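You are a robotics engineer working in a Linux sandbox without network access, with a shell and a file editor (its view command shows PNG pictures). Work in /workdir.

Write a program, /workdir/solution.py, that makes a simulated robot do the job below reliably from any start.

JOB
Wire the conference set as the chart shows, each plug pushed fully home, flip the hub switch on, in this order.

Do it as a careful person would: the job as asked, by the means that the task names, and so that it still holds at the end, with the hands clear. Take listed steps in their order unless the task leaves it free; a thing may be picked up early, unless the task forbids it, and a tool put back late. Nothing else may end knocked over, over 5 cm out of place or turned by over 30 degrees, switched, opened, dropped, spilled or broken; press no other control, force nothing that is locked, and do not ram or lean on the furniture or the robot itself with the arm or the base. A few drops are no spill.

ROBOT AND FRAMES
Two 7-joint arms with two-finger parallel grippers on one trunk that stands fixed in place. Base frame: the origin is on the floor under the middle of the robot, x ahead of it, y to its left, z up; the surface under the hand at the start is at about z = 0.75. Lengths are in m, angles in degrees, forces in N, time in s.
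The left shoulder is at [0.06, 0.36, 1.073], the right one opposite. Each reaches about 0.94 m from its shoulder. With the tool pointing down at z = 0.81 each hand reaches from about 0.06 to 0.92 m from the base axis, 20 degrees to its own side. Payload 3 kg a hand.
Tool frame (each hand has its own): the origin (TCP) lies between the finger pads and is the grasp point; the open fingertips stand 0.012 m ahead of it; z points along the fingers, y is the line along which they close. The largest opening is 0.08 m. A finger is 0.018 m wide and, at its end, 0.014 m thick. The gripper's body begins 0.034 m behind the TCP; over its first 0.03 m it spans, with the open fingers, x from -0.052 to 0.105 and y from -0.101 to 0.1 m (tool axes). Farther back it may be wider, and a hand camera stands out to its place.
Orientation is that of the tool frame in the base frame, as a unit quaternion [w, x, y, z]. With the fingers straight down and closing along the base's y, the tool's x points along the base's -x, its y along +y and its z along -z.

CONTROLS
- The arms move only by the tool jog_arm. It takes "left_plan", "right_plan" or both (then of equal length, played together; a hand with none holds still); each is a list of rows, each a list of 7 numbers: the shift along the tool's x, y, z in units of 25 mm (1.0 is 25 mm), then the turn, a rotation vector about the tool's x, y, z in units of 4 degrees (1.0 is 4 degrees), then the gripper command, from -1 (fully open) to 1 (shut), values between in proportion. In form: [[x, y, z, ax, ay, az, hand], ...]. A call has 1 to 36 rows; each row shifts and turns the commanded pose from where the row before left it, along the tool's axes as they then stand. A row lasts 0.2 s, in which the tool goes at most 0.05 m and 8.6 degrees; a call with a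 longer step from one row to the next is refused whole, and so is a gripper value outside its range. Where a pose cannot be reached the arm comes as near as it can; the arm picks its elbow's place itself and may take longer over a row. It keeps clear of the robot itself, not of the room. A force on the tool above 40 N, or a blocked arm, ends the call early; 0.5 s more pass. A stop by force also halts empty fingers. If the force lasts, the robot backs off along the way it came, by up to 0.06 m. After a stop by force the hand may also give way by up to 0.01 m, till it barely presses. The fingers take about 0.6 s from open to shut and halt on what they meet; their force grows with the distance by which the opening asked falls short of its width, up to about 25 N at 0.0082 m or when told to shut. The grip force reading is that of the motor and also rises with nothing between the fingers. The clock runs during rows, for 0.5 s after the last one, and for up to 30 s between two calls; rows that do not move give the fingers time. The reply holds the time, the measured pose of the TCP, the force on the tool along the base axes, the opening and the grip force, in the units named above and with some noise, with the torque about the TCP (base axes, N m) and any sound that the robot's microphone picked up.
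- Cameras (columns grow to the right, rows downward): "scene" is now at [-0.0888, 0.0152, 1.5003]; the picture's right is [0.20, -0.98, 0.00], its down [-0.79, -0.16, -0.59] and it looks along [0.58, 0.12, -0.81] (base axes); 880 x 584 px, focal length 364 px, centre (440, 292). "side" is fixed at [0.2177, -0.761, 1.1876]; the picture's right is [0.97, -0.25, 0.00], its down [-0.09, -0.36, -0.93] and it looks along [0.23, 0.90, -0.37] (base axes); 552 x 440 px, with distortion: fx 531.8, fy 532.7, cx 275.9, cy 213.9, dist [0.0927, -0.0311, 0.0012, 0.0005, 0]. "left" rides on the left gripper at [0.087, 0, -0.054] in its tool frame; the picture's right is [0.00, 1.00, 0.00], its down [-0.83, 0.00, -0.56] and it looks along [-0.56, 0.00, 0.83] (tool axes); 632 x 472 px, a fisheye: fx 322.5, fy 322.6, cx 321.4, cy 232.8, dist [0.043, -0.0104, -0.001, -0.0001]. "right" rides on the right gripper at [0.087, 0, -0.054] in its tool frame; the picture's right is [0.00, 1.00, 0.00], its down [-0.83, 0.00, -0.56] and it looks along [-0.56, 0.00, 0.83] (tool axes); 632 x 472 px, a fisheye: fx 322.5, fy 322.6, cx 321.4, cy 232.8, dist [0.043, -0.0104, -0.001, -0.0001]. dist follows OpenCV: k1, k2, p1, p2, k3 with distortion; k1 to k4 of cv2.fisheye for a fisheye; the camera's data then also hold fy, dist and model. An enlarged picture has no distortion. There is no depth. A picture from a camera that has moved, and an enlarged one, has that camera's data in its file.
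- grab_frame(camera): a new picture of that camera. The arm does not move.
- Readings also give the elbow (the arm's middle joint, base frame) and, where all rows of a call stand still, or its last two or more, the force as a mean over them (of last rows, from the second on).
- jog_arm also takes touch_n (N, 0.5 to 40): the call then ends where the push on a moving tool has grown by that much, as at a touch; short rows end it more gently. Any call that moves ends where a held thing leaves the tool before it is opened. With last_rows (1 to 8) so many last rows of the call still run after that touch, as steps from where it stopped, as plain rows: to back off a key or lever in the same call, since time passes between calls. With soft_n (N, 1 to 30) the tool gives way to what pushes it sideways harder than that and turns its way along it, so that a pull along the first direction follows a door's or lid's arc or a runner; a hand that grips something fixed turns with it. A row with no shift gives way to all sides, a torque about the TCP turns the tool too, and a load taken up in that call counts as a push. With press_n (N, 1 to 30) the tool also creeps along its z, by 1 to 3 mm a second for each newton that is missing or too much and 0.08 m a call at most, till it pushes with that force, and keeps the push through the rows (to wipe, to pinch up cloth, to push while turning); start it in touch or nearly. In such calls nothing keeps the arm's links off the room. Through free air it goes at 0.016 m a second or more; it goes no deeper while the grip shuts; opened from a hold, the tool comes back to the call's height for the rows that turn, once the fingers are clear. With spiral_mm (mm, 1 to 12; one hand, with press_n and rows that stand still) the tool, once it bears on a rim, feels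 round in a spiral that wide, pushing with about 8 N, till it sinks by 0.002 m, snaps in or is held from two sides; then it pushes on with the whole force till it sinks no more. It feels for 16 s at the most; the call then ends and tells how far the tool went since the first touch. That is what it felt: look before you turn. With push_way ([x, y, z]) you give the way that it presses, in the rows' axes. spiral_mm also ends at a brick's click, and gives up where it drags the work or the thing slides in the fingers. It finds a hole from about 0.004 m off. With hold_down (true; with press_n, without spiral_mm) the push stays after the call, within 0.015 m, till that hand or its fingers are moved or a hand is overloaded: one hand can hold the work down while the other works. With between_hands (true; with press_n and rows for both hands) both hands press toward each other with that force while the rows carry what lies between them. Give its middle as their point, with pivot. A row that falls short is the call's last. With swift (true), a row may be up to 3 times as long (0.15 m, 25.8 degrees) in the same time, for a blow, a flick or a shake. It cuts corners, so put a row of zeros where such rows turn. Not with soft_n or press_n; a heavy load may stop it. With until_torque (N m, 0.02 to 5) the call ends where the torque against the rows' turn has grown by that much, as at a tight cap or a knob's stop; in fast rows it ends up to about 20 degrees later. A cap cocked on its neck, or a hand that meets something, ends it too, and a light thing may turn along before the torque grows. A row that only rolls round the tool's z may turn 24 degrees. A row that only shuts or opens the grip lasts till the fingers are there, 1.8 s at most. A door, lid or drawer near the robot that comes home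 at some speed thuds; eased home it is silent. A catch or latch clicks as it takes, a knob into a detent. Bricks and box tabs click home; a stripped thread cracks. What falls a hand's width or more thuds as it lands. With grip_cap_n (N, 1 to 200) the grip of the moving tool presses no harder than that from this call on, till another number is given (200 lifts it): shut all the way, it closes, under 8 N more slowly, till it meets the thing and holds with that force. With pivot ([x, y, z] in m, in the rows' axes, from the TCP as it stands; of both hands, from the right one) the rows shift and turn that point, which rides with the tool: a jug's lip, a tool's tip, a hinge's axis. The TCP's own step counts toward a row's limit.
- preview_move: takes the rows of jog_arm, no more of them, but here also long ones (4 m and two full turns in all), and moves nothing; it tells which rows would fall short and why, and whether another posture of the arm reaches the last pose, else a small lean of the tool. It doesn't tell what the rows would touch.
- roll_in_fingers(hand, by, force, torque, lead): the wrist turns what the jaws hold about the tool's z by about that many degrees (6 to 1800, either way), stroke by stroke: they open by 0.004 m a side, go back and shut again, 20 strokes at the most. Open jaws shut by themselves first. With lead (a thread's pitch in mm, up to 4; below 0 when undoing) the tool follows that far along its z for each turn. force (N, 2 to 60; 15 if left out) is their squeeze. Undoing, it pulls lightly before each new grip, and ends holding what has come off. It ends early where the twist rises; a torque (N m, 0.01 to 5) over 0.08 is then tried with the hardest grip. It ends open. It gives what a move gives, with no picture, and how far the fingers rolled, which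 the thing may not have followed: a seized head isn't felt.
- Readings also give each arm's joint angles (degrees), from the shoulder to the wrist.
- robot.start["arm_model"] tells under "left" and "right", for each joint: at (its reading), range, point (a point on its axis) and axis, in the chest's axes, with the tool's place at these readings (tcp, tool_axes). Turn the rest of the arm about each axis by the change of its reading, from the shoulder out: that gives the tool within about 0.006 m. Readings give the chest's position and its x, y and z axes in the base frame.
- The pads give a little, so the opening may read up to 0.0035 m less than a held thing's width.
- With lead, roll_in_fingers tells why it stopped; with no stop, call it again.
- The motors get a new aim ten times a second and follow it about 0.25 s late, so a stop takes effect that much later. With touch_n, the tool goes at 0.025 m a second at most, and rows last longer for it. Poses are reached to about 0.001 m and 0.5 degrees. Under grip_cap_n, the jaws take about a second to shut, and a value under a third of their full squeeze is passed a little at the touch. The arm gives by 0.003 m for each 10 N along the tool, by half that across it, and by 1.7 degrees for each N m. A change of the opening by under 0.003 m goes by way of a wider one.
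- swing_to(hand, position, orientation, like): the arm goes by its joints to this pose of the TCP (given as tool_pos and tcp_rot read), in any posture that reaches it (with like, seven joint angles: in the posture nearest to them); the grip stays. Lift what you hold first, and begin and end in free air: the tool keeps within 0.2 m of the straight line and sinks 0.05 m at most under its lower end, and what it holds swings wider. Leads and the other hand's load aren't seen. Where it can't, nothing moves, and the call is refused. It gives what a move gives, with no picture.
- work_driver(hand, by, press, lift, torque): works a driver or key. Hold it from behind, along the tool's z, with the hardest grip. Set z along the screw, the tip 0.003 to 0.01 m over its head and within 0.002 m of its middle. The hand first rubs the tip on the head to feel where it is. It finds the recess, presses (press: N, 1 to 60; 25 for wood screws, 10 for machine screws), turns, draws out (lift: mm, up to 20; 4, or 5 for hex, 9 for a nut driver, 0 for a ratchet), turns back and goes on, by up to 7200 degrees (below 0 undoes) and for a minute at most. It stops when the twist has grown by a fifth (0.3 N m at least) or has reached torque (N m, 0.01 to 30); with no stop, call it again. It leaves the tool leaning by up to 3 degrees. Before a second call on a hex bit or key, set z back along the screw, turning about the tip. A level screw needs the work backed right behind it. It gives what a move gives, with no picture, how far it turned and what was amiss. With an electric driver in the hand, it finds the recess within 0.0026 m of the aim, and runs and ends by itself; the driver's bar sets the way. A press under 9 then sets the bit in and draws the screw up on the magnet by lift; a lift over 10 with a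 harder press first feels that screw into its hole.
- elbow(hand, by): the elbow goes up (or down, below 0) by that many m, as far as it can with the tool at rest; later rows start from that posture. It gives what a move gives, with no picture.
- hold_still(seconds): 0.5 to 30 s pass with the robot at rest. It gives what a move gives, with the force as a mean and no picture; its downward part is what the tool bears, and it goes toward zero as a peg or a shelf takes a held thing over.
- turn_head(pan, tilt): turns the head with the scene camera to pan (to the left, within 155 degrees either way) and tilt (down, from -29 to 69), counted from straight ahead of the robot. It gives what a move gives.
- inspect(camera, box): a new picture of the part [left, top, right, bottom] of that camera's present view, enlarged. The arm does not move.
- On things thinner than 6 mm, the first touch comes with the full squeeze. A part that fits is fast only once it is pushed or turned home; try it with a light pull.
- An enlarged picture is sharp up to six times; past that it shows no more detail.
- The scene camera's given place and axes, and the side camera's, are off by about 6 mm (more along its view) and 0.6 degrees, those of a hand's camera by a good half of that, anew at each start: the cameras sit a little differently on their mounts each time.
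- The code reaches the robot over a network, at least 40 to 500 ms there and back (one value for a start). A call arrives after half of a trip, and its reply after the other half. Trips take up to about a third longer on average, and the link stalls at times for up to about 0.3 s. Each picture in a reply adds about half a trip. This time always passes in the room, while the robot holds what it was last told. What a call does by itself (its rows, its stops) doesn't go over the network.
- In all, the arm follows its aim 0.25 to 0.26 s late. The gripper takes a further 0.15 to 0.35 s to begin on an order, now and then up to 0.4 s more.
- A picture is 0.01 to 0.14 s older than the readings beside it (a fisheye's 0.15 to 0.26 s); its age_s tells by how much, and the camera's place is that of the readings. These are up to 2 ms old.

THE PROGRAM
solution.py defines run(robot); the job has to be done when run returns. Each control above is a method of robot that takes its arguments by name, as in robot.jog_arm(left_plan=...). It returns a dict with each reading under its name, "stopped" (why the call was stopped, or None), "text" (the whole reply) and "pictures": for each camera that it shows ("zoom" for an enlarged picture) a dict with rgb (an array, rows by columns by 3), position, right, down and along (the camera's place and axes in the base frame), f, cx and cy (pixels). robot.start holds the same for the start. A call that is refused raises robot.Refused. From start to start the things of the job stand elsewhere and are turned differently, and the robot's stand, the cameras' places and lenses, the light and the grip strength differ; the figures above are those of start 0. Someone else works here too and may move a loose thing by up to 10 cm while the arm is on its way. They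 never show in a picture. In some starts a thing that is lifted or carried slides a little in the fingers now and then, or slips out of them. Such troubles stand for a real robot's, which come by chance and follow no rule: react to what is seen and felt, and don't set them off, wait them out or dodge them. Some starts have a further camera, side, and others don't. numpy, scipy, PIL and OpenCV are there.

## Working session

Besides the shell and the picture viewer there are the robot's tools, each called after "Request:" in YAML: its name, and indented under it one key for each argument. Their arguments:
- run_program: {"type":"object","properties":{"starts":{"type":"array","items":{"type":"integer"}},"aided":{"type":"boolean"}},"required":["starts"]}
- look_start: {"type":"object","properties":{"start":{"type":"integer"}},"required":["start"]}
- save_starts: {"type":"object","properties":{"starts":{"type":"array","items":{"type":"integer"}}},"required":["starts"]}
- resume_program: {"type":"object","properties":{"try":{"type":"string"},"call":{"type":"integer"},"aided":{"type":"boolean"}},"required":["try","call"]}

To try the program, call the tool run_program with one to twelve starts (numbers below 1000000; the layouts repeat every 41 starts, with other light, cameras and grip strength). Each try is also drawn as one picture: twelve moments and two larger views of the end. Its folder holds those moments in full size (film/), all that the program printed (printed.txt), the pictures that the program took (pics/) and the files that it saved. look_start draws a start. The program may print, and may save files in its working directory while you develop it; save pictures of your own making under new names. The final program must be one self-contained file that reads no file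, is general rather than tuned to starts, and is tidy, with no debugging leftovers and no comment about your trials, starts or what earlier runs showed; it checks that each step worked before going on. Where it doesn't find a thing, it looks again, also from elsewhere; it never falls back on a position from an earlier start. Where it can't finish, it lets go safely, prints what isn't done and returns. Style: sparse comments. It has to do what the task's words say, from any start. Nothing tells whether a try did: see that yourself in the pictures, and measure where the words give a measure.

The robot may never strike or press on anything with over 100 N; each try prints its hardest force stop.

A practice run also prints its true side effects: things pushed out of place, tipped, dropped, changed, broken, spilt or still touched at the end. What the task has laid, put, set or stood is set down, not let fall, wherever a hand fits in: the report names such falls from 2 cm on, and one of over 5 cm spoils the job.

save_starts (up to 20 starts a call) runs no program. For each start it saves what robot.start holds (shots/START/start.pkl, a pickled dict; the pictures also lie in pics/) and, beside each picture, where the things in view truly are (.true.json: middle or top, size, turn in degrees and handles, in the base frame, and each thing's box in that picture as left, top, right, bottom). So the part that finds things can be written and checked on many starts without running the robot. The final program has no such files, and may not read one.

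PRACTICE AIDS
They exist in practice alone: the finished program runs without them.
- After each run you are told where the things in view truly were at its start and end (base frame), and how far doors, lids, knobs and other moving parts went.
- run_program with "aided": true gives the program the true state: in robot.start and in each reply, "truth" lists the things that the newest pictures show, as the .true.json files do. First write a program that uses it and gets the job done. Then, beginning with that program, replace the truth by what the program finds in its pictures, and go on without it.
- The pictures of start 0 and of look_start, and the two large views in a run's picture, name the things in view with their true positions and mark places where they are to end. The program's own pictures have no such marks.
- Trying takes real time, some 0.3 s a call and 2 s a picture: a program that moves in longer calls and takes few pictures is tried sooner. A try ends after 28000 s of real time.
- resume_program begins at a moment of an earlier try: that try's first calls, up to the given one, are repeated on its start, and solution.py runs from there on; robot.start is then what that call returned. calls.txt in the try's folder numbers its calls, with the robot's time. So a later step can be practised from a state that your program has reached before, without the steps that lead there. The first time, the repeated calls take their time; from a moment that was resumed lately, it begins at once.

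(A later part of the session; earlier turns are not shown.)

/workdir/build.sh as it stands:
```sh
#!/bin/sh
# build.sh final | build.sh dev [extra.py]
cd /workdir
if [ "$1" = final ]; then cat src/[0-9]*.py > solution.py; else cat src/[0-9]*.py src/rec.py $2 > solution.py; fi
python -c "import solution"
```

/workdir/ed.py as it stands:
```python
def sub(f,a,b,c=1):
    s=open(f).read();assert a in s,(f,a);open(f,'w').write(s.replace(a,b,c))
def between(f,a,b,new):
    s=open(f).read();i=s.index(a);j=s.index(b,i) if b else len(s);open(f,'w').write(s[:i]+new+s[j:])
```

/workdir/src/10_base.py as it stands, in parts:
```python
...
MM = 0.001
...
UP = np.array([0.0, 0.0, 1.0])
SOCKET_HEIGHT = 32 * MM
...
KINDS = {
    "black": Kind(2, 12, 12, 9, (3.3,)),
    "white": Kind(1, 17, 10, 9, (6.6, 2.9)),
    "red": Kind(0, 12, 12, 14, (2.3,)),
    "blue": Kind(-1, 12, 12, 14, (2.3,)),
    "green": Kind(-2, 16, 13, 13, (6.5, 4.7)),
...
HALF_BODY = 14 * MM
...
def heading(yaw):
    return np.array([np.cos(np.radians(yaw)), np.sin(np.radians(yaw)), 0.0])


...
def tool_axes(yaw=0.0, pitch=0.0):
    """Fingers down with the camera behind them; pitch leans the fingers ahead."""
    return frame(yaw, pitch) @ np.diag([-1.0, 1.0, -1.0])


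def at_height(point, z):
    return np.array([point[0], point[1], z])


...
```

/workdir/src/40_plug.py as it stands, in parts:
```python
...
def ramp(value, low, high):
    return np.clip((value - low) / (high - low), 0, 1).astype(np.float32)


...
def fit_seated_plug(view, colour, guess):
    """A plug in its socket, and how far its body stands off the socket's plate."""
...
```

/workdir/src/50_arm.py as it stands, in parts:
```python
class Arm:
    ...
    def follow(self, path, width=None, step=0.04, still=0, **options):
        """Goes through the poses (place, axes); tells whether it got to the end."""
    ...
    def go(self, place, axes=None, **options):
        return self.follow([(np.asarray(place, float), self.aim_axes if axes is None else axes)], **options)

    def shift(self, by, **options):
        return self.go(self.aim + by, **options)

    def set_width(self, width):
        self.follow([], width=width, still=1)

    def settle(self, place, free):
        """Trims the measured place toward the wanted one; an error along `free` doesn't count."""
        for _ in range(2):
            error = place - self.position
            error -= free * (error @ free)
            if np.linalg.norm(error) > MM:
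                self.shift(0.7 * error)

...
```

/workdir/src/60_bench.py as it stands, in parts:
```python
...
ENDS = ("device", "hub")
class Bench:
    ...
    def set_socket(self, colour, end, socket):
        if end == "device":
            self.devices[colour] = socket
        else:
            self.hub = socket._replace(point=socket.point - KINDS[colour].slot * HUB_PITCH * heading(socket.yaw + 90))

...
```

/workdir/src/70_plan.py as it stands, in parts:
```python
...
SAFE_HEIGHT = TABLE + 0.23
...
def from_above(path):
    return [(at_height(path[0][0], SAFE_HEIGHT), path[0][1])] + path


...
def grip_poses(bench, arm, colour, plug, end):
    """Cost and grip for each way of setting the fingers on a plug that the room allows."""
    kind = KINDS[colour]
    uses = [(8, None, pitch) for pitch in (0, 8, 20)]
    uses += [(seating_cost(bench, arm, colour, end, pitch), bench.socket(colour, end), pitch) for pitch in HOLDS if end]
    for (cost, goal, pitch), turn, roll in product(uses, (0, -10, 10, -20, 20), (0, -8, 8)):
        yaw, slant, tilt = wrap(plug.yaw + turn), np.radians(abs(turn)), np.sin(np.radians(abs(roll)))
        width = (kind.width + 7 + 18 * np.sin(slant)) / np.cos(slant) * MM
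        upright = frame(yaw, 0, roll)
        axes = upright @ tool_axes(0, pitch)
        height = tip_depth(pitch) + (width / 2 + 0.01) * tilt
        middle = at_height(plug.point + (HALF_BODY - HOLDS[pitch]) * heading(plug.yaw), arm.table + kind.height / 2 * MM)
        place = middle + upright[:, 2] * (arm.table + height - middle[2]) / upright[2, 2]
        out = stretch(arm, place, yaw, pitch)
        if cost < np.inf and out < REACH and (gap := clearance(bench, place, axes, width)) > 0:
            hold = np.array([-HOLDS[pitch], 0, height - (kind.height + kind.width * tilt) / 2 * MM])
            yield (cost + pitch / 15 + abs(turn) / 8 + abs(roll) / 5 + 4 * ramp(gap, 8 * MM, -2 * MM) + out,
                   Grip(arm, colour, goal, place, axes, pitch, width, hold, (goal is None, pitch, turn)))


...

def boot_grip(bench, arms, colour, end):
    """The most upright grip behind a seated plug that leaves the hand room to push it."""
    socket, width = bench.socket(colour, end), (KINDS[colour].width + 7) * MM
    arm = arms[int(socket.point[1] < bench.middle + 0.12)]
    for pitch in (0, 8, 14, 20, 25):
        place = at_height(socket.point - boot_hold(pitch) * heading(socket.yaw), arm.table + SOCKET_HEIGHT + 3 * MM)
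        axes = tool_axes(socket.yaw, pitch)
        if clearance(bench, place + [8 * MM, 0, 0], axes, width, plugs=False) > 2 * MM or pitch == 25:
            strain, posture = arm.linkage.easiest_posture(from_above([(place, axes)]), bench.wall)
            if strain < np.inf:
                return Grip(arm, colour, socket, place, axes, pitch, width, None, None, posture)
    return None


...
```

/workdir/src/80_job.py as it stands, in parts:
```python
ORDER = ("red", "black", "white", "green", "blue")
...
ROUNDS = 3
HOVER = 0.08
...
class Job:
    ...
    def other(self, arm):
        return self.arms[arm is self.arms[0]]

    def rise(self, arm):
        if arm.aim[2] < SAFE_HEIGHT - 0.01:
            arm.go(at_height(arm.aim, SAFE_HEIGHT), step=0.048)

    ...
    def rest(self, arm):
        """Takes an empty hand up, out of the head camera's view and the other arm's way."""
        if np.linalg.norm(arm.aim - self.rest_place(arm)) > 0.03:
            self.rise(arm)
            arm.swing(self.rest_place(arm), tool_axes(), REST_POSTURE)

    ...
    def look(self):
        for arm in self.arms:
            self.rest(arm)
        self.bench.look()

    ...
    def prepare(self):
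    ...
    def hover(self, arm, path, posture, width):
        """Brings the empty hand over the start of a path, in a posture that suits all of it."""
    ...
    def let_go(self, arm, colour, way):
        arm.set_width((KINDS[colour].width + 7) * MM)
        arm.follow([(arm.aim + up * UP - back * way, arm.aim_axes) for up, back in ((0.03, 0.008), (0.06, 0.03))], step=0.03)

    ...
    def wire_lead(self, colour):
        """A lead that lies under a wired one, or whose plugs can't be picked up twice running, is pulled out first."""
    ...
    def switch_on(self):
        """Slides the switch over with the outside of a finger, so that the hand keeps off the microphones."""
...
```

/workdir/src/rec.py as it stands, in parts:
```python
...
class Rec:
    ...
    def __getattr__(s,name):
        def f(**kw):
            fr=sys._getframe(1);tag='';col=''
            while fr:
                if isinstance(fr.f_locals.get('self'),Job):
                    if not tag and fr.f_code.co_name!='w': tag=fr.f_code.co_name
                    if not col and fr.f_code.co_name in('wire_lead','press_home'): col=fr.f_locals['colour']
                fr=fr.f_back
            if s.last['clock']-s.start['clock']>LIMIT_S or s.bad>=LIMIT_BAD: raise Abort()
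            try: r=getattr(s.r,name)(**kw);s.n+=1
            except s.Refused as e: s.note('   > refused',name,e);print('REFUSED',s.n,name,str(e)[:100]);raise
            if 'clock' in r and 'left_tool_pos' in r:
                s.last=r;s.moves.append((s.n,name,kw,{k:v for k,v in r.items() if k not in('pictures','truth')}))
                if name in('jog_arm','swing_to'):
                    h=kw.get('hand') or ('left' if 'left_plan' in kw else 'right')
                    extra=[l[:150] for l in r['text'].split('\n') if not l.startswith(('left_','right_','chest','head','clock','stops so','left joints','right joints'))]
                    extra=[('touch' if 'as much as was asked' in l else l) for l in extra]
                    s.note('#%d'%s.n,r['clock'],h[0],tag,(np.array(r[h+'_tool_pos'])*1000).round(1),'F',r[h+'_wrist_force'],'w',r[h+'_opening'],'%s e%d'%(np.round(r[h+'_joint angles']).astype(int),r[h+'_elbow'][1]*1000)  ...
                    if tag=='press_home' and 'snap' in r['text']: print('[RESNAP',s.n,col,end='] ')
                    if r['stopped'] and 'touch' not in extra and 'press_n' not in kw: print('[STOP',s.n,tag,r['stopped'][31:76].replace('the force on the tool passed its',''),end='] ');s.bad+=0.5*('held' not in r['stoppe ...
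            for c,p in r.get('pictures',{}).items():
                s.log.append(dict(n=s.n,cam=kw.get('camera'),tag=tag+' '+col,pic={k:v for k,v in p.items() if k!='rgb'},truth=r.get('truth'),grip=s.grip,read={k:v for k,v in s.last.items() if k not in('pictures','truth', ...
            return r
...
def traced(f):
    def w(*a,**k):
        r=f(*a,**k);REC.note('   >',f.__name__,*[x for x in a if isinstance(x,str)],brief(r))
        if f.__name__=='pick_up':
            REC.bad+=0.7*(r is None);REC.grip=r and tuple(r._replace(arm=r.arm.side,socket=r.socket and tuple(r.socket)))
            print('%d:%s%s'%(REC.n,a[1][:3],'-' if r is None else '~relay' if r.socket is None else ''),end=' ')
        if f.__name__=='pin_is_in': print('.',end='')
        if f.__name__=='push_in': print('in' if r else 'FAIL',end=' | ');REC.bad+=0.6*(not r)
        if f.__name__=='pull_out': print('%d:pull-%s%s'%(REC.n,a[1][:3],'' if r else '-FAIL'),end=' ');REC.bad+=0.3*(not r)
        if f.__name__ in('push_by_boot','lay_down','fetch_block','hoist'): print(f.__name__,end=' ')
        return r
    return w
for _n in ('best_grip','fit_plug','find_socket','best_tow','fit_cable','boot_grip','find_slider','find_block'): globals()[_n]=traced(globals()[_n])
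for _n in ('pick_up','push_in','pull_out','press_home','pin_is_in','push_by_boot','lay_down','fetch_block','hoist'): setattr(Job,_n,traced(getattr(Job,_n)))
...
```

```bash
cd /workdir && cat src/80_job.py
```

```text
ORDER = ("red", "black", "white", "green", "blue")
TRIES = 12
ROUNDS = 3
HOVER = 0.08
# Where a pin feels for its socket, in mm (ahead, left, up) from where it was seen.
FEELS = np.array([(0, 0, 0), (0, 0, 3), (0, -2.2, 0.5), (0, 2.2, 0.5), (0, 0, -2.8), (0, 0, 6)]) * MM
REST_POSTURE = np.array([0, -30, 0, 127, 0, 84, 0])


class Job:
    def __init__(self, robot):
        self.robot = robot
        self.arms = [Arm(robot, "left"), Arm(robot, "right")]
        self.bench = Bench(robot)
        self.grips_tried, self.cables_tried = Counter(), []
        self.snapped = {}
        self.switched_on = False

    def other(self, arm):
        return self.arms[arm is self.arms[0]]

    def rise(self, arm):
        if arm.aim[2] < SAFE_HEIGHT - 0.01:
            arm.go(at_height(arm.aim, SAFE_HEIGHT), step=0.048)

    def rest_place(self, arm):
        return np.array([0.45, self.bench.middle + 0.35 * arm.sign, 1.22])

    def rest(self, arm):
        """Takes an empty hand up, out of the head camera's view and the other arm's way."""
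        if np.linalg.norm(arm.aim - self.rest_place(arm)) > 0.03:
            self.rise(arm)
            arm.swing(self.rest_place(arm), tool_axes(), REST_POSTURE)

    def make_room(self, arm, path):
        """Takes a resting hand farther off if the other one's path comes near it."""
        place = self.rest_place(arm)
        if min(abs(point[1] - place[1]) for point, _ in path) < 0.25 and np.linalg.norm(arm.aim - place) < 0.03:
            arm.swing(place + ([0.15, 0, 0.15] if arm.side == "left" else [0.05, -0.15, 0.15]), tool_axes(), REST_POSTURE)

    def look(self):
        for arm in self.arms:
            self.rest(arm)
        self.bench.look()

    def hand_view(self, arm):
        return arm.look(np.array([0.48, self.bench.middle + 0.2 * arm.sign, TABLE]), 0.27)

    def look_until(self, found):
        """Looks with each hand's camera from two places, till found() holds."""
        for x, arm in product((0.45, 0.38), self.arms):
            if found():
                break
            arm.go([x, self.bench.middle + 0.2 * arm.sign, 1.1], still=2)
            self.bench.read(self.hand_view(arm))
            self.rest(arm)
        return found()

    def prepare(self):
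        for arm in self.arms:
            self.rest(arm)
            arm.set_width(0.03)
            arm.calibrate() or arm.calibrate()
        self.bench.look()
        if self.bench.hub:
            self.bench.align([self.hand_view(arm) for arm in self.arms])
        return self.look_until(lambda: self.bench.hub)

    def hover(self, arm, path, posture, width):
        """Brings the empty hand over the start of a path, in a posture that suits all of it."""
        self.make_room(self.other(arm), path)
        here = [(arm.aim, arm.aim_axes), (path[1][0] + HOVER * UP, path[1][1])]
        if arm.aim[2] < SAFE_HEIGHT - 0.01 and arm.linkage.ease(arm.joints, here + path[1:], self.bench.wall) > EASY:
            return True
        self.rise(arm)
        return arm.swing(*path[0], posture) and arm.follow(here[1:], width=width, step=0.048, still=1)

    def set_fingers(self, arm, place, axes, width, feel):
        """Brings the open fingers down to a place, or on to the table; tells how far above the place they ended."""
        above = place + 0.016 * UP
        if not arm.follow([(place + 0.05 * UP, axes), (above, axes)], width, 0.02):
            return np.inf
        arm.settle(above, UP)
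        heights = np.r_[4, 3, 2, np.arange(1.2, -8 if feel else 1, -0.8)] * MM + place[2]
        touched = not arm.follow([(at_height(arm.aim, z), axes) for z in heights], step=0.003, touch_n=3)
        short = arm.position[2] - place[2]
        if touched:
            if feel and not arm.felt_table and abs(short) < 2 * MM:
                arm.table, arm.felt_table = arm.table + short, True
            arm.shift(0.3 * MM * UP)
        return short

    def pick_up(self, colour, plug, end):
        """Takes hold of a plug, if it can for that end's socket, and lifts it; None if the hand stays empty."""
        bench, kind = self.bench, KINDS[colour]
        grip = best_grip(bench, self.arms, colour, plug, end, self.grips_tried)
        if grip is None or not self.hover(grip.arm, route(bench, grip), grip.posture, grip.width):
            return None
        arm = grip.arm
        guess = plug._replace(point=at_height(plug.point, arm.table + kind.height / 2 * MM))
        view = arm.look(guess.point - 0.008 * heading(plug.yaw), 0.065)
        plug = fit_plug(view, colour, guess, 12 * MM)
        if plug.score < 0.42:
            return None
        grip = best_grip(bench, [arm], colour, plug, end, self.grips_tried,
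                         find_strands(bench, view, colour, plug, plug.point - guess.point))
        if grip is None:
            return None
        self.grips_tried.update([grip.style, grip.socket is None])
        feel = not (arm.felt_table or grip.pitch > 10 or abs(grip.axes[2, 1]) > 0.01)
        if (self.hover(arm, route(bench, grip), grip.posture, grip.width)
                and self.set_fingers(arm, grip.place, grip.axes, grip.width, feel) < (7 - grip.pitch / 6) * MM):
            arm.set_width(0)
            if self.holds(grip):
                raised = arm.position[2] - grip.place[2] - (arm.table + kind.height / 2 * MM - guess.point[2])
                grip = grip._replace(place=arm.position, hold=grip.hold + raised * UP)
                arm.follow(lift_path(bench, grip), step=0.02)
                return grip
            arm.set_width(grip.width)
        arm.shift(0.04 * UP, step=0.02)
        return None

    def holds(self, grip):
        return abs(grip.arm.opening / MM + 1.1 - KINDS[grip.colour].width) < 1.4

    def lay_down(self, grip, wanted):
        """Sets a held plug down on a free spot."""
        arm, spot, axes = grip.arm, free_spot(self.bench, grip, wanted), tool_axes(0, grip.pitch)
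        arm.follow([(at_height(spot, CARRY_HEIGHT), axes), (at_height(spot, arm.table + 0.035), axes)], step=0.02)
        arm.go(at_height(arm.aim, arm.table + tip_depth(grip.pitch) + MM), step=0.003, touch_n=3)
        arm.set_width(grip.width)
        arm.shift(0.04 * UP, step=0.02)

    def pull_out(self, colour):
        """Draws a lead out from among the others by its cable and lays it down on top; tells whether that worked."""
        tow = best_tow(self.bench, self.arms, colour, self.cables_tried)
        if tow is None:
            return False
        arm, (place, axes) = tow.arm, tow.draw[0]
        self.cables_tried.append(place)
        if not self.hover(arm, from_above(tow.draw + tow.lay), tow.posture, CABLE_OPENING):
            return False
        guess = tow.cable._replace(point=at_height(place, arm.table + 2 * MM))
        cable = fit_cable(arm.look(guess.point, 0.05), colour, guess)
        if cable.score < 0.35:
            return False
        place, axes = at_height(cable.point, place[2]), frame(cable.yaw - guess.yaw) @ axes
        done = False
        if self.set_fingers(arm, place, axes, CABLE_OPENING, True) < 6 * MM:
            arm.set_width(0)
            if 1.5 * MM < arm.opening < 5 * MM:
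                done = arm.follow(tow.draw[1:], step=0.005, touch_n=4) and arm.follow(tow.lay, step=0.012)
                if not done and arm.opening > 1.5 * MM:
                    arm.go(place + 0.05 * UP, axes, step=0.005, touch_n=4)
            arm.set_width(0.07 if arm.aim[2] > place[2] + 0.015 else CABLE_OPENING)
        arm.shift(0.04 * UP, step=0.02)
        return done

    def sight_socket(self, grip, end):
        """Looks at a socket past the held plug, from one side and then from the other."""
        arm, guess = grip.arm, self.bench.socket(grip.colour, end)
        guess = guess._replace(point=at_height(guess.point, arm.table + SOCKET_HEIGHT))
        side = near_side(self.bench, grip, guess)
        for side, radius in ((side, 0.06), (-side, 0.08)):
            if not arm.follow(sight_path(self.bench, grip, guess, side), step=0.025, still=1):
                break
            if socket := find_socket(arm.look(guess.point, radius), grip.colour, guess, radius / 3, radius / 3):
                self.bench.set_socket(grip.colour, end, socket)
                return socket
        return None

    def push_in(self, grip, socket, offsets):
        """Pushes the plug at its socket from each offset in turn; tells whether its pin went in."""
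        arm, way, path = grip.arm, heading(socket.yaw), entry_path(grip, socket)
        pin, start, arm.snapped = KINDS[grip.colour].pin * MM, path[-1][0], False
        for offset in offsets if arm.follow(path, step=0.02, still=1) else []:
            place = start + frame(socket.yaw) @ offset
            if offset.any():
                place += ((arm.position - start) @ way - 4 * MM) * way
                arm.follow([(arm.aim - 4 * MM * way, arm.aim_axes), (place, path[-1][1])], step=0.005)
            arm.settle(place, way)
            for _ in range(2):
                if not arm.snapped:
                    arm.shift((self.bench.rear + 0.02 - arm.position[0]) * way, step=0.002, touch_n=15)
            if arm.snapped or self.pin_is_in(arm, way):
                return True
        arm.shift(-(pin + 0.008) * way, step=0.005)
        arm.shift(0.04 * UP - 0.01 * way, step=0.02)
        return False

    def pin_is_in(self, arm, way):
        """A plug that is in its socket can't rise without the device."""
        place = arm.aim
        free = arm.shift(6 * MM * UP - MM * way, step=0.0015, still=3, touch_n=6) and arm.force[2] > -1.6
        arm.go(place, step=0.003)
        return not free

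    def push_by_boot(self, grip, way):
        """Takes a new hold behind a plug that is partly in, so that the hand neither cocks it nor meets the device."""
        arm = grip.arm
        arm.set_width((KINDS[grip.colour].width + 6) * MM)
        arm.shift(-(boot_hold(grip.pitch) + grip.hold[0]) * way + (3 * MM - grip.hold[2]) * UP, step=0.01)
        arm.set_width(0)
        for force in (16, 26):
            if arm.opening > 2 * MM and not arm.snapped:
                arm.shift(0.04 * way, step=0.0015, touch_n=force)

    def let_go(self, arm, colour, way):
        arm.set_width((KINDS[colour].width + 7) * MM)
        arm.follow([(arm.aim + up * UP - back * way, arm.aim_axes) for up, back in ((0.03, 0.008), (0.06, 0.03))], step=0.03)

    def hoist(self, grip):
        draw, lay = hoist_paths(self.bench, grip)
        self.make_room(self.other(grip.arm), draw + lay)
        hangs_free = grip.arm.follow(draw, step=0.005, touch_n=4)
        if self.holds(grip):
            grip.arm.follow(lay if hangs_free else lay[-1:], step=0.012)

    def wire_end(self, colour, end, plug, buried):
        """Tries to seat one plug of a lead; tells whether the plug could be picked up."""
        grip = self.pick_up(colour, plug, end)
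        if grip is None:
            return False
        bench, arm = self.bench, grip.arm
        if buried and self.holds(grip):
            self.hoist(grip)
        for offsets in (FEELS[:1], FEELS) if grip.socket and self.holds(grip) else ():
            socket = self.sight_socket(grip, end)
            if socket is None or not self.holds(grip):
                break
            if self.push_in(grip, socket, offsets):
                way = heading(socket.yaw)
                front = at_height(arm.position - frame(socket.yaw) @ grip.hold, socket.point[2])
                bench.set_socket(colour, end, socket._replace(point=front + max((socket.point - front) @ way, 0) * way))
                bench.plugged.add((colour, end))
                if not arm.snapped:
                    self.push_by_boot(grip, way)
                self.snapped[colour, end] = arm.snapped
                self.grips_tried.clear()
                self.let_go(arm, colour, way)
                arm.go(at_height(arm.aim - 0.03 * way, SAFE_HEIGHT), step=0.048)
                if not arm.snapped:
                    self.look()
                    self.press_home(colour, end)
                return True
        if arm.opening > 2 * MM:
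            toward = np.clip(bench.socket(colour, end).point[1] - arm.position[1], -0.08, 0.08)
            self.lay_down(grip, np.array([0.46, arm.position[1] + toward, TABLE]))
        return True

    def wire_lead(self, colour):
        """A lead that lies under a wired one, or whose plugs can't be picked up twice running, is pulled out first."""
        bench = self.bench
        self.grips_tried, self.cables_tried = Counter(), []
        buried = len(bench.open_ends(colour)) == 2 and bench.crosses_wired_lead(colour)
        misses = 2 * buried
        for _ in range(TRIES):
            if not bench.open_ends(colour):
                return
            if colour == "black" and colour not in bench.devices:
                self.fetch_block()
            elif not self.look_until(lambda: colour in bench.devices and len(bench.lines[colour])):
                return
            elif (self.wire_end(colour, *pairings(bench, colour)[-misses], buried) if misses < 2 and bench.loose[colour]
                  else self.pull_out(colour)):
                misses, buried = 0, False
            else:
                misses = (misses + 1) % 4
            self.look()

    def press_home(self, colour, end):
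        """Presses a seated plug again by its boot, in case the work beside it has loosened it."""
        bench = self.bench
        grip = boot_grip(bench, self.arms, colour, end)
        if grip is None:
            return
        arm, way = grip.arm, heading(grip.socket.yaw)
        self.rest(self.other(arm))
        behind = grip.place - 0.016 * way
        if not (self.hover(arm, from_above([(behind, grip.axes)]), grip.posture, grip.width)
                and arm.go(behind + HOVER * UP, grip.axes, width=grip.width, still=1)):
            return
        guess = grip.socket._replace(point=at_height(grip.socket.point - HALF_BODY * way, arm.table + SOCKET_HEIGHT))
        plug = fit_plug(arm.look(guess.point - 0.008 * way, 0.05), colour, guess, 12 * MM)
        moved = (plug.point - guess.point) * (plug.score > 0.3)
        bench.set_socket(colour, end, grip.socket._replace(point=grip.socket.point + moved))
        place = grip.place + moved
        arm.go(place + 0.022 * UP, step=0.02)
        arm.settle(place + 0.022 * UP, UP)
        if arm.go(at_height(arm.aim, place[2]), step=0.005, touch_n=4):
            arm.set_width(0)
            if arm.opening > 2 * MM:
                travel, force = (0.012, 13) if self.snapped[colour, end] else (0.05, 22)
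                arm.snapped = False
                arm.shift(travel * way, step=0.0015, touch_n=force)
                self.snapped[colour, end] |= arm.snapped
            elif (colour, end) in bench.empty:
                bench.plugged.discard((colour, end))
        self.let_go(arm, colour, way)

    def unfinished(self):
        return [port for port in product(KINDS, ENDS) if port not in self.bench.plugged or not self.snapped[port]]

    def work(self):
        if not self.prepare():
            return
        for _ in range(ROUNDS):
            for colour in ORDER:
                self.wire_lead(colour)
            if len(self.bench.plugged) == len(KINDS) * len(ENDS):
                for port in sorted(self.bench.plugged, key=lambda port: -self.bench.socket(*port).point[1]):
                    self.press_home(*port)
                self.look()
            if not self.unfinished():
                self.switch_on()
                return

    def switch_on(self):
        """Slides the switch over with the outside of a finger, so that the hand keeps off the microphones."""
        arm, hub = self.arms[1], self.bench.hub
        for _ in range(4):
            axes, right = tool_axes(hub.yaw, 8), heading(hub.yaw - 90)
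            above = hub.point + frame(hub.yaw) @ [-0.03, -0.04, 0.12]
            arm.follow([(at_height(above, SAFE_HEIGHT), axes), (above, axes)], width=0.05, still=1)
            view = arm.look(hub.point + frame(hub.yaw) @ SWITCH_PLACE, 0.05)
            slider = find_slider(view, hub)
            if slider is None:
                continue
            if (slider - hub.point) @ right + SWITCH_PLACE[1] > 0.7 * SWITCH_TRAVEL:
                self.switched_on = True
                return
            start = at_height(slider - 0.05 * right - 0.002 * heading(hub.yaw), arm.table + 0.073)
            arm.follow([(start + 0.04 * UP, axes), (start + 0.015 * UP, axes)], step=0.02)
            if arm.go(start, step=0.004, touch_n=4):
                arm.shift((SWITCH_TRAVEL + 0.012) * right, step=0.002, touch_n=5)
                arm.shift(-0.006 * right)
            arm.shift(0.04 * UP, step=0.02)

    def sight_block(self, block):
        arm = self.arms[0]
        arm.go([block.point[0] - 0.03, self.bench.middle + 0.35, TABLE + 0.18], tool_axes(), width=0.08, still=1)
        block = find_block(arm.look(block.point, 0.11), block.point, 0.06, block.yaw + np.arange(-40, 41, 5))
        return block if block.score > 0.62 else None

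    def rake_block(self, block):
        """Draws the power block sideways from beside the chart, where the hand has no room."""
        arm, axes = self.arms[0], tool_axes(-90, 15)
        extent = np.abs(frame(block.yaw)[1, :2]) @ BLOCK_SIZE[:2] / 2
        hook = block.point + [0.004, -extent - 0.01, 0.002]
        arm.follow([(block.point + [0, 0.03, 0.08], axes), (block.point + [0.004, -0.01, 0.022], axes)], width=0)
        if arm.follow([(hook + 0.02 * UP, axes), (hook, axes)], step=0.005, touch_n=5):
            arm.shift([0, self.bench.middle + 0.31 - hook[1], 0], step=0.005, touch_n=20)
        arm.follow([(arm.position - [0, 0.004, 0], axes), (arm.position + 0.07 * UP, axes)])

    def fetch_block(self):
        """Brings the power block from behind the rail, where no plug fits in, to the end of the row."""
        arm, bench = self.arms[0], self.bench
        goal = np.array([0.55, bench.middle + BLOCK_SLOT, TABLE + BLOCK_SIZE[2]])
        for colour, plugs in bench.loose.items():
            for plug in plugs:
                if abs(plug.point[1] - goal[1]) < 0.07 and plug.point[0] > goal[0] - 0.082:
                    if grip := self.pick_up(colour, plug, None):
                        self.lay_down(grip, np.array([goal[0] - 0.11, *plug.point[1:]]))
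                    else:
                        self.pull_out(colour)
                    return
        middle = np.array([0.72, bench.middle + 0.35, goal[2]])
        block = find_block(bench.head_view(self.robot.grab_frame(camera="scene")["pictures"]["scene"], bench.camera_error),
                           middle, 0.16, np.arange(-60, 61, 5))
        arm.go([0.55, middle[1], TABLE + 0.25])
        block = self.sight_block(block if block.score > 0.55 else Sighting(middle, 0, 0))
        if block and block.point[0] < bench.rear + 0.09:
            front = block.point - BLOCK_SIZE[0] / 2 * heading(block.yaw)
            bench.set_socket("black", "device", block._replace(point=at_height(front, TABLE + SOCKET_HEIGHT)))
            return
        if block and block.point[1] < bench.middle + 0.335:
            self.rake_block(block)
            block = self.sight_block(block._replace(point=block.point + [0, 0.04, 0]))
        if not block or block.point[1] < bench.middle + 0.335:
            return
        axes = tool_axes(block.yaw, -12)
        arm.follow([(block.point + 0.07 * UP, axes), (block.point + 0.022 * UP, axes)], still=1)
        arm.settle(block.point + 0.022 * UP, UP)
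        arm.go(at_height(arm.aim, block.point[2] - 6 * MM), step=0.004, touch_n=6)
        if arm.position[2] < block.point[2] + 2 * MM:
            arm.set_width(0)
            if abs(arm.opening - BLOCK_SIZE[1]) < 3 * MM:
                self.carry_block(goal)
            else:
                arm.set_width(0.08)

    def carry_block(self, goal):
        arm, axes, height = self.arms[0], tool_axes(0, -12), goal[2] + 0.06
        if not arm.follow([(at_height(arm.aim, height), arm.aim_axes), (at_height(goal + [0.19, 0, 0], height), axes),
                           (at_height(goal, height), axes), (goal + 0.01 * UP, axes)], step=0.012) and arm.opening < 0.06:
            return
        arm.shift(-0.03 * UP, step=0.002, touch_n=4)
        arm.set_width(0.08)
        # Held by its front, the block slides into the row without the hand meeting the camera beside it.
        arm.go(arm.position - [0.036, 0, 0.006], tool_axes(0, 12), step=0.01)
        arm.set_width(0)
        arm.go([self.bench.devices.get("white", self.bench.hub).point[0], *arm.aim[1:]], step=0.005)
        arm.set_width(0.08)
        arm.shift([-0.03, 0, 0.03], step=0.02)

    def finish(self):
        for arm in self.arms:
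            if arm.width == 0 and arm.opening > 2 * MM:
                arm.go(at_height(arm.aim, arm.table + 0.013), step=0.005, touch_n=3)
                arm.set_width(min(arm.opening + 0.008, 0.08))
            self.rest(arm)

    def report(self):
        left = [f"{colour} lead at the {end}" for colour, end in self.unfinished()]
        left += [] if self.switched_on else ["hub switch"]
        print("Not done: " + ", ".join(left) if left else "All ten plugs are home and the hub is switched on.")


def run(robot):
    job = Job(robot)
    for step in (job.work, job.finish):
        try:
            step()
        except robot.Refused as refusal:
            print("The robot refused a call:", refusal)
    job.report()
```

```bash
cd /workdir && cat t10.py src/x5.py ed.py tr.sh mkres.py; ls runs | tail -12
```

```text
exec(open('t8.py').read().split("if __name__")[0])
E={c:[] for c in KINDS};ims=[]
runs=sys.argv[1:] or ['023','024']
for r,q in list(cases(runs,'press_home'))+list(cases(runs,'inspect')):
    v=view(q)
    for c in KINDS:
      for p in true_plugs(q['truth'],c):
        if p.point[2]<0.775 or np.linalg.norm(v.project(p.point)/v.rgb.shape[0]-0.5)>0.36: continue
        g=Sighting(at_height(p.point+rng.normal(0,0.005,3),0.782),p.yaw+rng.normal(0,4),1);t=time.time()
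        f,gap=fit_seated_plug(v,c,g);e=(f.point-p.point)@frame(p.yaw)/MM
        print(r,q['n'],c,e[:2].round(1),'yaw %.1f score %.3f gap %.1f tilt %d  %.1fs'%(wrap(f.yaw-p.yaw),f.score,gap/MM,p.score,time.time()-t))
        im=gam(v.rgb);s=3;x,y=v.project(p.point).astype(int);o=np.maximum([x-110,y-110],0);im=cv2.resize(im[o[1]:o[1]+220,o[0]:o[0]+220],None,fx=s,fy=s,interpolation=cv2.INTER_CUBIC)
        for part in plug_parts(c)[:2]+[box_corners([14+gap/MM],(-13.5,13.5),(-12.5,10.5))*MM]:
            cv2.polylines(im,[cv2.convexHull(((v.project(f.point+part@frame(f.yaw).T)-o+0.5)*s-0.5).round().astype(np.int32))],True,(255,255,0),1)
        ims.append(label(cv2.resize(im,(400,400),interpolation=cv2.INTER_AREA),(q['n'],round(gap/MM,1))))
mont(ims[-16:],'v/a.png',4)

def snap(arm): arm.look(arm.position, 0.05)
def pull2(self, colour):
    tow = best_tow(self.bench, self.arms, colour, [])
    if tow is None: return False
    arm, (place, axes) = tow.arm, tow.draw[0]
    if not self.hover(arm, from_above(tow.draw + tow.lay), tow.posture, CABLE_OPENING): return False
    guess = tow.cable._replace(point=at_height(place, arm.table + 2 * MM))
    cable = fit_cable(arm.look(guess.point, 0.05), colour, guess)
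    if cable.score < 0.35: return False
    place, axes = at_height(cable.point, place[2]), frame(cable.yaw - guess.yaw) @ axes
    done = False
    if self.set_fingers(arm, place, axes, CABLE_OPENING, True) < 6 * MM:
        arm.set_width(0)
        if 1.5 * MM < arm.opening < 5 * MM:
            done = arm.follow(tow.draw[1:], step=0.005, touch_n=4)
            done = done and arm.follow(tow.lay, step=0.012)
            snap(arm)
        arm.set_width(0.05);snap(arm)
    arm.shift(0.04 * UP, step=0.02);snap(arm)
    print(colour,done)
Job.pull2=pull2
def dev_work(job):
    job.prepare()
    for c in ('white','green','red','blue'):
        job.pull2(c);job.look()
def sub(f,a,b,c=1):
    s=open(f).read();assert a in s,(f,a);open(f,'w').write(s.replace(a,b,c))
def between(f,a,b,new):
    s=open(f).read();i=s.index(a);j=s.index(b,i) if b else len(s);open(f,'w').write(s[:i]+new+s[j:])
#!/bin/bash
# tr.sh rundir from to
awk -v a=$2 -v b=$3 '/^#/{n=substr($1,2)+0} n>=a && n<=b' runs/$1*/trace.txt | sed -E 's/the (left|right) tool went since the first touch:/went/; s/stopped in row ([0-9]+) \((left|right) hand\):/row\1/; s/the force on the tool passed its limit at/LIMIT/; s/; the commanded pose.*//; s/\(the readings.*//; s/it sank and bears again, or is held from two sides/sank/; s/hardest press of base, trunk or arm so far:/HP/; s/ +/ /g' | cut -c1-200
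# mkres.py run call -> prints source of restore(job)
import pickle,sys,glob,numpy as np
D=pickle.load(open(glob.glob('runs/%s*'%sys.argv[1])[0]+'/log.pkl','rb'));n=int(sys.argv[2])
s=[s for s in D['states'] if s[0]<=n][-1]
import base64
print('''
def restore(job):
    import base64
    s,m=pickle.loads(base64.b64decode(%r))
    b=job.bench;b.plugged=set(s[1]);b.camera_error=s[2];b.hub=Sighting(*s[3]);b.devices={c:Sighting(*v) for c,v in s[4].items()}
    for a in job.arms: a.mount=m[a.side]
'''%base64.b64encode(pickle.dumps((s,D['mounts']))))
015_start0
015_start11
015_start44
016_start44
017_start41
018_start41
019_start53
020_start53
021_start53
022_start53
023_start45
024_start46
```

```bash
cd /workdir && cat runs/024*/printed.txt | cut -c1-900; python - <<'E'
from ed import *
f='src/80_job.py'
between(f,'    def press_home(self','    def switch_on(self','''    def sight_plug(self, arm, colour, end):
        """Finds a seated plug anew; tells whether it is seen to be home."""
        socket = self.bench.socket(colour, end)
        guess = socket._replace(point=at_height(socket.point - HALF_BODY * heading(socket.yaw), arm.table + SOCKET_HEIGHT))
        plug, gap = fit_seated_plug(arm.look(guess.point, 0.05), colour, guess)
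        if plug.score > 0.3:
            self.bench.set_socket(colour, end, plug._replace(point=plug.point + HALF_BODY * heading(plug.yaw)))
        return plug.score > 0.3 and gap < MM

    def is_home(self, colour, end):
        """Looks down on a plug that has snapped in, in case the work beside it has loosened it."""
        socket = self.bench.socket(colour, end)
        arm = nearer_arm(self.bench, self.arms, socket)
        self.rest(self.other(arm))
        self.rise(arm)
        above = at_height(socket.point + [0.04, 0, 0], SAFE_HEIGHT + 0.015)
        arm.follow([(at_height(arm.aim, max(arm.aim[2], above[2])), tool_axes()), (above, tool_axes())], step=0.048, still=1)
        return self.sight_plug(arm, colour, end)

    def press_home(self, colour, end):
        """Presses a seated plug again by its boot."""
        bench = self.bench
        grip = boot_grip(bench, self.arms, colour, end)
        if grip is None:
            return
        arm, way = grip.arm, heading(grip.socket.yaw)
        self.rest(self.other(arm))
        behind = grip.place - 0.016 * way
        if not (self.hover(arm, from_above([(behind, grip.axes)]), grip.posture, grip.width)
                and arm.go(behind + HOVER * UP, grip.axes, width=grip.width, still=1)):
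            return
        self.sight_plug(arm, colour, end)
        place = grip.place + at_height(bench.socket(colour, end).point - grip.socket.point, 0)
        arm.go(place + 0.022 * UP, step=0.02)
        arm.settle(place + 0.022 * UP, UP)
        if arm.go(at_height(arm.aim, place[2]), step=0.005, touch_n=4):
            arm.set_width(0)
            if arm.opening > 2 * MM:
                travel, force = (0.02, 14) if self.snapped[colour, end] else (0.05, 22)
                arm.snapped = False
                arm.shift(travel * way, step=0.0015, touch_n=force)
                self.snapped[colour, end] |= arm.snapped
            elif (colour, end) in bench.empty:
                bench.plugged.discard((colour, end))
        self.let_go(arm, colour, way)

    def unfinished(self):
        return [port for port in product(KINDS, ENDS) if port not in self.bench.plugged or not self.snapped[port]]

    def work(self):
        if not self.prepare():
            return
        for _ in range(ROUNDS):
            for colour in ORDER:
                self.wire_lead(colour)
            ports = sorted(self.bench.plugged, key=lambda port: -self.bench.socket(*port).point[1])
            if loose := [port for port in ports if not (self.snapped[port] and self.is_home(*port))]:
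                for port in loose:
                    self.press_home(*port)
                self.look()
            if not self.unfinished():
                self.switch_on()
                return

''')
f='src/70_plan.py'
sub(f,'''def boot_grip(bench''','''def nearer_arm(bench, arms, socket):
    return arms[int(socket.point[1] < bench.middle + 0.12)]


def boot_grip(bench''')
sub(f,'''    arm = arms[int(socket.point[1] < bench.middle + 0.12)]
    for pitch''','''    arm = nearer_arm(bench, arms, socket)
    for pitch''')
sub(f,'''    for (cost, goal, pitch), turn, roll in product(uses, (0, -10, 10, -20, 20), (0, -8, 8)):''',
'''    turns = [(0, 10)] + [(turn, 7) for turn in (0, -10, 10, -20, 20)]
    for (cost, goal, pitch), (turn, spare), roll in product(uses, turns, (0, -8, 8)):''')
sub(f,'(kind.width + 7 + 18 * np.sin(slant))','(kind.width + spare + 18 * np.sin(slant))')
sub(f,'''abs(roll) / 5 + 4 * ramp(gap, 8 * MM, -2 * MM) + out,''','''abs(roll) / 5 - spare / 4 + 4 * ramp(gap, 8 * MM, -2 * MM) + out,''')
f='src/rec.py'
sub(f,"in('wire_lead','press_home')","in('wire_lead','press_home','is_home')")
sub(f,"        if f.__name__=='pin_is_in'","        if f.__name__=='fit_seated_plug': print('%s%.1f/%.0f'%(a[1][:3],r[1]*1000,r[0].score*100),end=' ')\n        if f.__name__=='pin_is_in'")
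sub(f,"'best_grip','fit_plug',","'best_grip','fit_plug','fit_seated_plug',")
sub(f,"('push_by_boot','lay_down','fetch_block','hoist'): print","('push_by_boot','lay_down','fetch_block','hoist','press_home'): print")
E
grep -n "sight_plug\|press_home" t8.py t10.py; sed -n 1,20p t8.py
```

```text
19:red in | 37:red in | 54:bla in | 70:bla- 81:bla in | 98:whi in | 117:whi in | 136:gre in | 153:gre in | 181:pull-blu 193:blu in | 210:blu in | All ten plugs are home and the hub is switched on.
clock 540.8 calls 327
t10.py:4:for r,q in list(cases(runs,'press_home'))+list(cases(runs,'inspect')):
exec(open('dev.py').read())
rng=np.random.default_rng(0)
def cases(runs,tag='pick_up'):
    for r in runs:
        for d in glob.glob('runs/%s*'%r):
            for q in load(d):
                if q['tag'].startswith(tag) and q['truth'] and q['cam']!='scene': yield d[5:8],q
if __name__=='__main__':
  E={c:[] for c in KINDS};ims=[]
  for r,q in cases(['013','014','015','017','018','022','023','024']+sys.argv[1:]):
    c=q['tag'].split()[1] if len(q['tag'].split())>1 else None
    if not c: continue
    v=view(q);T=true_plugs(q['truth'],c)
    if not T: continue
    p=min(T,key=lambda p:np.linalg.norm(v.project(p.point)-np.array(v.rgb.shape[1::-1])/2))
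    g=Sighting(at_height(p.point+rng.normal(0,0.003,3),TABLE+KINDS[c].height/2*MM),p.yaw+rng.normal(0,5),1)
    f=fit_plug(v,c,g,12*MM);e=(f.point-p.point)@frame(p.yaw)/MM
    E[c].append((*e[:2],wrap(f.yaw-p.yaw),f.score))
    if abs(e[1])>1.5 or abs(e[0])>3 or abs(wrap(f.yaw-p.yaw))>4 or (r,q['n'])==('024',66):
        print(r,q['n'],c,e.round(1),'yaw',round(wrap(f.yaw-p.yaw),1),round(f.score,2),'z',p.point[2],'tilt',p.score)
```

```bash
cd /workdir && python - <<'E'
from ed import *
f='src/80_job.py'
between(f,'    def press_home(self','    def switch_on(self','''    def press_home(self, colour, end):
        """Presses a seated plug again by its boot; tells whether it snaps in, or stands firm where it once did."""
        bench = self.bench
        grip = boot_grip(bench, self.arms, colour, end)
        if grip is None:
            return False
        arm, way = grip.arm, heading(grip.socket.yaw)
        self.rest(self.other(arm))
        behind = grip.place - 0.016 * way
        if not (self.hover(arm, from_above([(behind, grip.axes)]), grip.posture, grip.width)
                and arm.go(behind + HOVER * UP, grip.axes, width=grip.width, still=1)):
            return False
        self.sight_plug(arm, colour, end)
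        place = grip.place + at_height(bench.socket(colour, end).point - grip.socket.point, 0)
        arm.go(place + 0.022 * UP, step=0.02)
        arm.settle(place + 0.022 * UP, UP)
        firm = arm.snapped = False
        if arm.go(at_height(arm.aim, place[2]), step=0.005, touch_n=4):
            arm.set_width(0)
            if arm.opening > 2 * MM:
                force = 14 if (colour, end) in self.snapped else 22
                firm = not arm.shift((bench.rear - 0.02 - place[0]) * way, step=0.0015, touch_n=force)
            elif (colour, end) in bench.empty:
                bench.plugged.discard((colour, end))
        if arm.snapped:
            self.snapped.add((colour, end))
        self.let_go(arm, colour, way)
        return arm.snapped or firm and (colour, end) in self.snapped

    def check_plugs(self):
        ports = sorted(self.bench.plugged, key=lambda port: -self.bench.socket(*port).point[1])
        doubtful = [port for port in ports if not (port in self.snapped and self.is_home(*port))]
        self.loose = [port for port in doubtful if not self.press_home(*port)]
        if doubtful:
            self.look()

    def unfinished(self):
        return [port for port in product(KINDS, ENDS) if port not in self.bench.plugged or port in self.loose]

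    def work(self):
        for _ in range(ROUNDS if self.prepare() else 0):
            for colour in ORDER:
                self.wire_lead(colour)
            self.check_plugs()
            if not self.unfinished():
                self.switch_on()
                return

''')
sub(f,"        self.snapped = {}\n","        self.snapped, self.loose = set(), []\n")
sub(f,'''                self.snapped[colour, end] = arm.snapped
''','')
sub(f,'''                if not arm.snapped:
                    self.look()
                    self.press_home(colour, end)
''','''                self.snapped.add((colour, end))
                if not arm.snapped:
                    self.snapped.remove((colour, end))
                    self.look()
                    self.press_home(colour, end)
''')
E
./build.sh dev
```

```text
(no output)
```

Request:
run_program:
  starts: [54]
  aided: true

```text
start 54: the program ran to its end; ended at 1000 s after 538 calls; force stops 0; side effects: none; picture: runs/025_start54/film.png
truly, at the start (base frame, m): black lead middle [0.38, 0.292, 0.752]; black plug middle [0.515, 0.326, 0.756], turned -91.0 degrees; black plug middle [0.514, 0.254, 0.756], turned -91.0 degrees; white lead middle [0.307, -0.086, 0.753]; white plug middle [0.439, -0.075, 0.755], turned -101.0 degrees; white plug middle [0.439, -0.151, 0.755], turned -110.0 degrees; red lead middle [0.382, -0.073, 0.753]; red plug middle [0.513, -0.017, 0.756], turned -82.0 degrees; red plug middle [0.522, -0.088, 0.756], turned -86.0 degrees; blue lead middle [0.358, 0.114, 0.752]; blue plug middle [0.47, 0.201, 0.756], turned -67.0 degrees; blue plug middle [0.498, 0.135, 0.756], turned -67.0 degrees; green lead middle [0.364, -0.287, 0.752]; green plug middle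 [0.504, -0.267, 0.756], turned -97.0 degrees; green plug middle [0.496, -0.339, 0.756], turned -97.0 degrees; hub switch middle [0.626, -0.034, 0.814], slid to 0.0 (shut 0.0, open 0.012)
truly, at the end (base frame, m): black lead middle [0.472, -0.03, 0.758]; black plug middle [0.579, 0.096, 0.782], turned -89.0 degrees; black plug middle [0.582, -0.032, 0.756], turned -24.0 degrees; white lead middle [0.488, 0.188, 0.766]; white plug middle [0.579, 0.059, 0.782], turned -90.0 degrees; white plug middle [0.579, 0.306, 0.782], turned -88.0 degrees; red lead middle [0.447, 0.079, 0.761]; red plug middle [0.575, 0.179, 0.782], turned -74.0 degrees; red plug middle [0.581, 0.02, 0.782], turned -90.0 degrees; blue lead middle [0.446, -0.095, 0.764]; blue plug middle [0.581, -0.018, 0.782], turned -90.0 degrees; blue plug middle [0.579, -0.159, 0.782], turned -96.0 degrees; green lead middle [0.455, -0.176, 0.763]; green plug middle [0.581, -0.055, 0.782], turned -90.0 degrees; green plug middle [0.581, -0.297, 0.782], turned -90.0 degrees; hub switch middle [0.63, -0.034, 0.814], slid to 0.0 (shut 0.0, open 0.012)
truly, parts that move: hub switch slides from 0 (shut) to 12 (open) mm: 0 at the start, 0 to 0 on the way, 0 at the end
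19:red in | 38:red in | 55:bla .in | push_by_boot bla-2.0/27 press_home 90:bla in | 109:bla .in | push_by_boot bla-2.0/25 press_home 150:bla .in | push_by_boot bla-2.0/33 press_home 179:pull-bla-FAIL 192:pull-bla 209:pull-bla 220:bla .in | push_by_boot bla-2.0/36 press_home 264:pull-whi 271:whi- 282:whi lay_down 300:whi in | [STOP 307 wire_end he arm was blocked (forearm on something outs] [STOP 308 rise he arm was blocked (forearm on something outs] 317:whi in | 336:gre in | 354:gre in | 380:pull-blu 392:blu in | 410:blu in | whi0.5/59 red-1.5/72 bla-1.0/41 whi1.5/56 red-1.0/76 blu-0.5/77 gre0.5/54 blu-1.5/69 gre-1.0/64 whi-0.5/58 press_home bla0.0/29 press_home whi0.0/59 red-1.0/71 bla-1.0/41 whi2.0/58 red-1.0/75 blu-1.0/78 gre-1.0/63 blu-1.0/68 gre-1.0/64 whi-0.5/60 press_home bla-2.0/30 press_home whi1.0/58 red-0.5/72 bla-1.0/40 whi1.5/57 red-1.0/75 blu-1.0/76 gre-1.0/64 blu-1.5/69 gre-1.0/63 whi-1.5/66 press_home ABORT
clock 1000.3 calls 538
```

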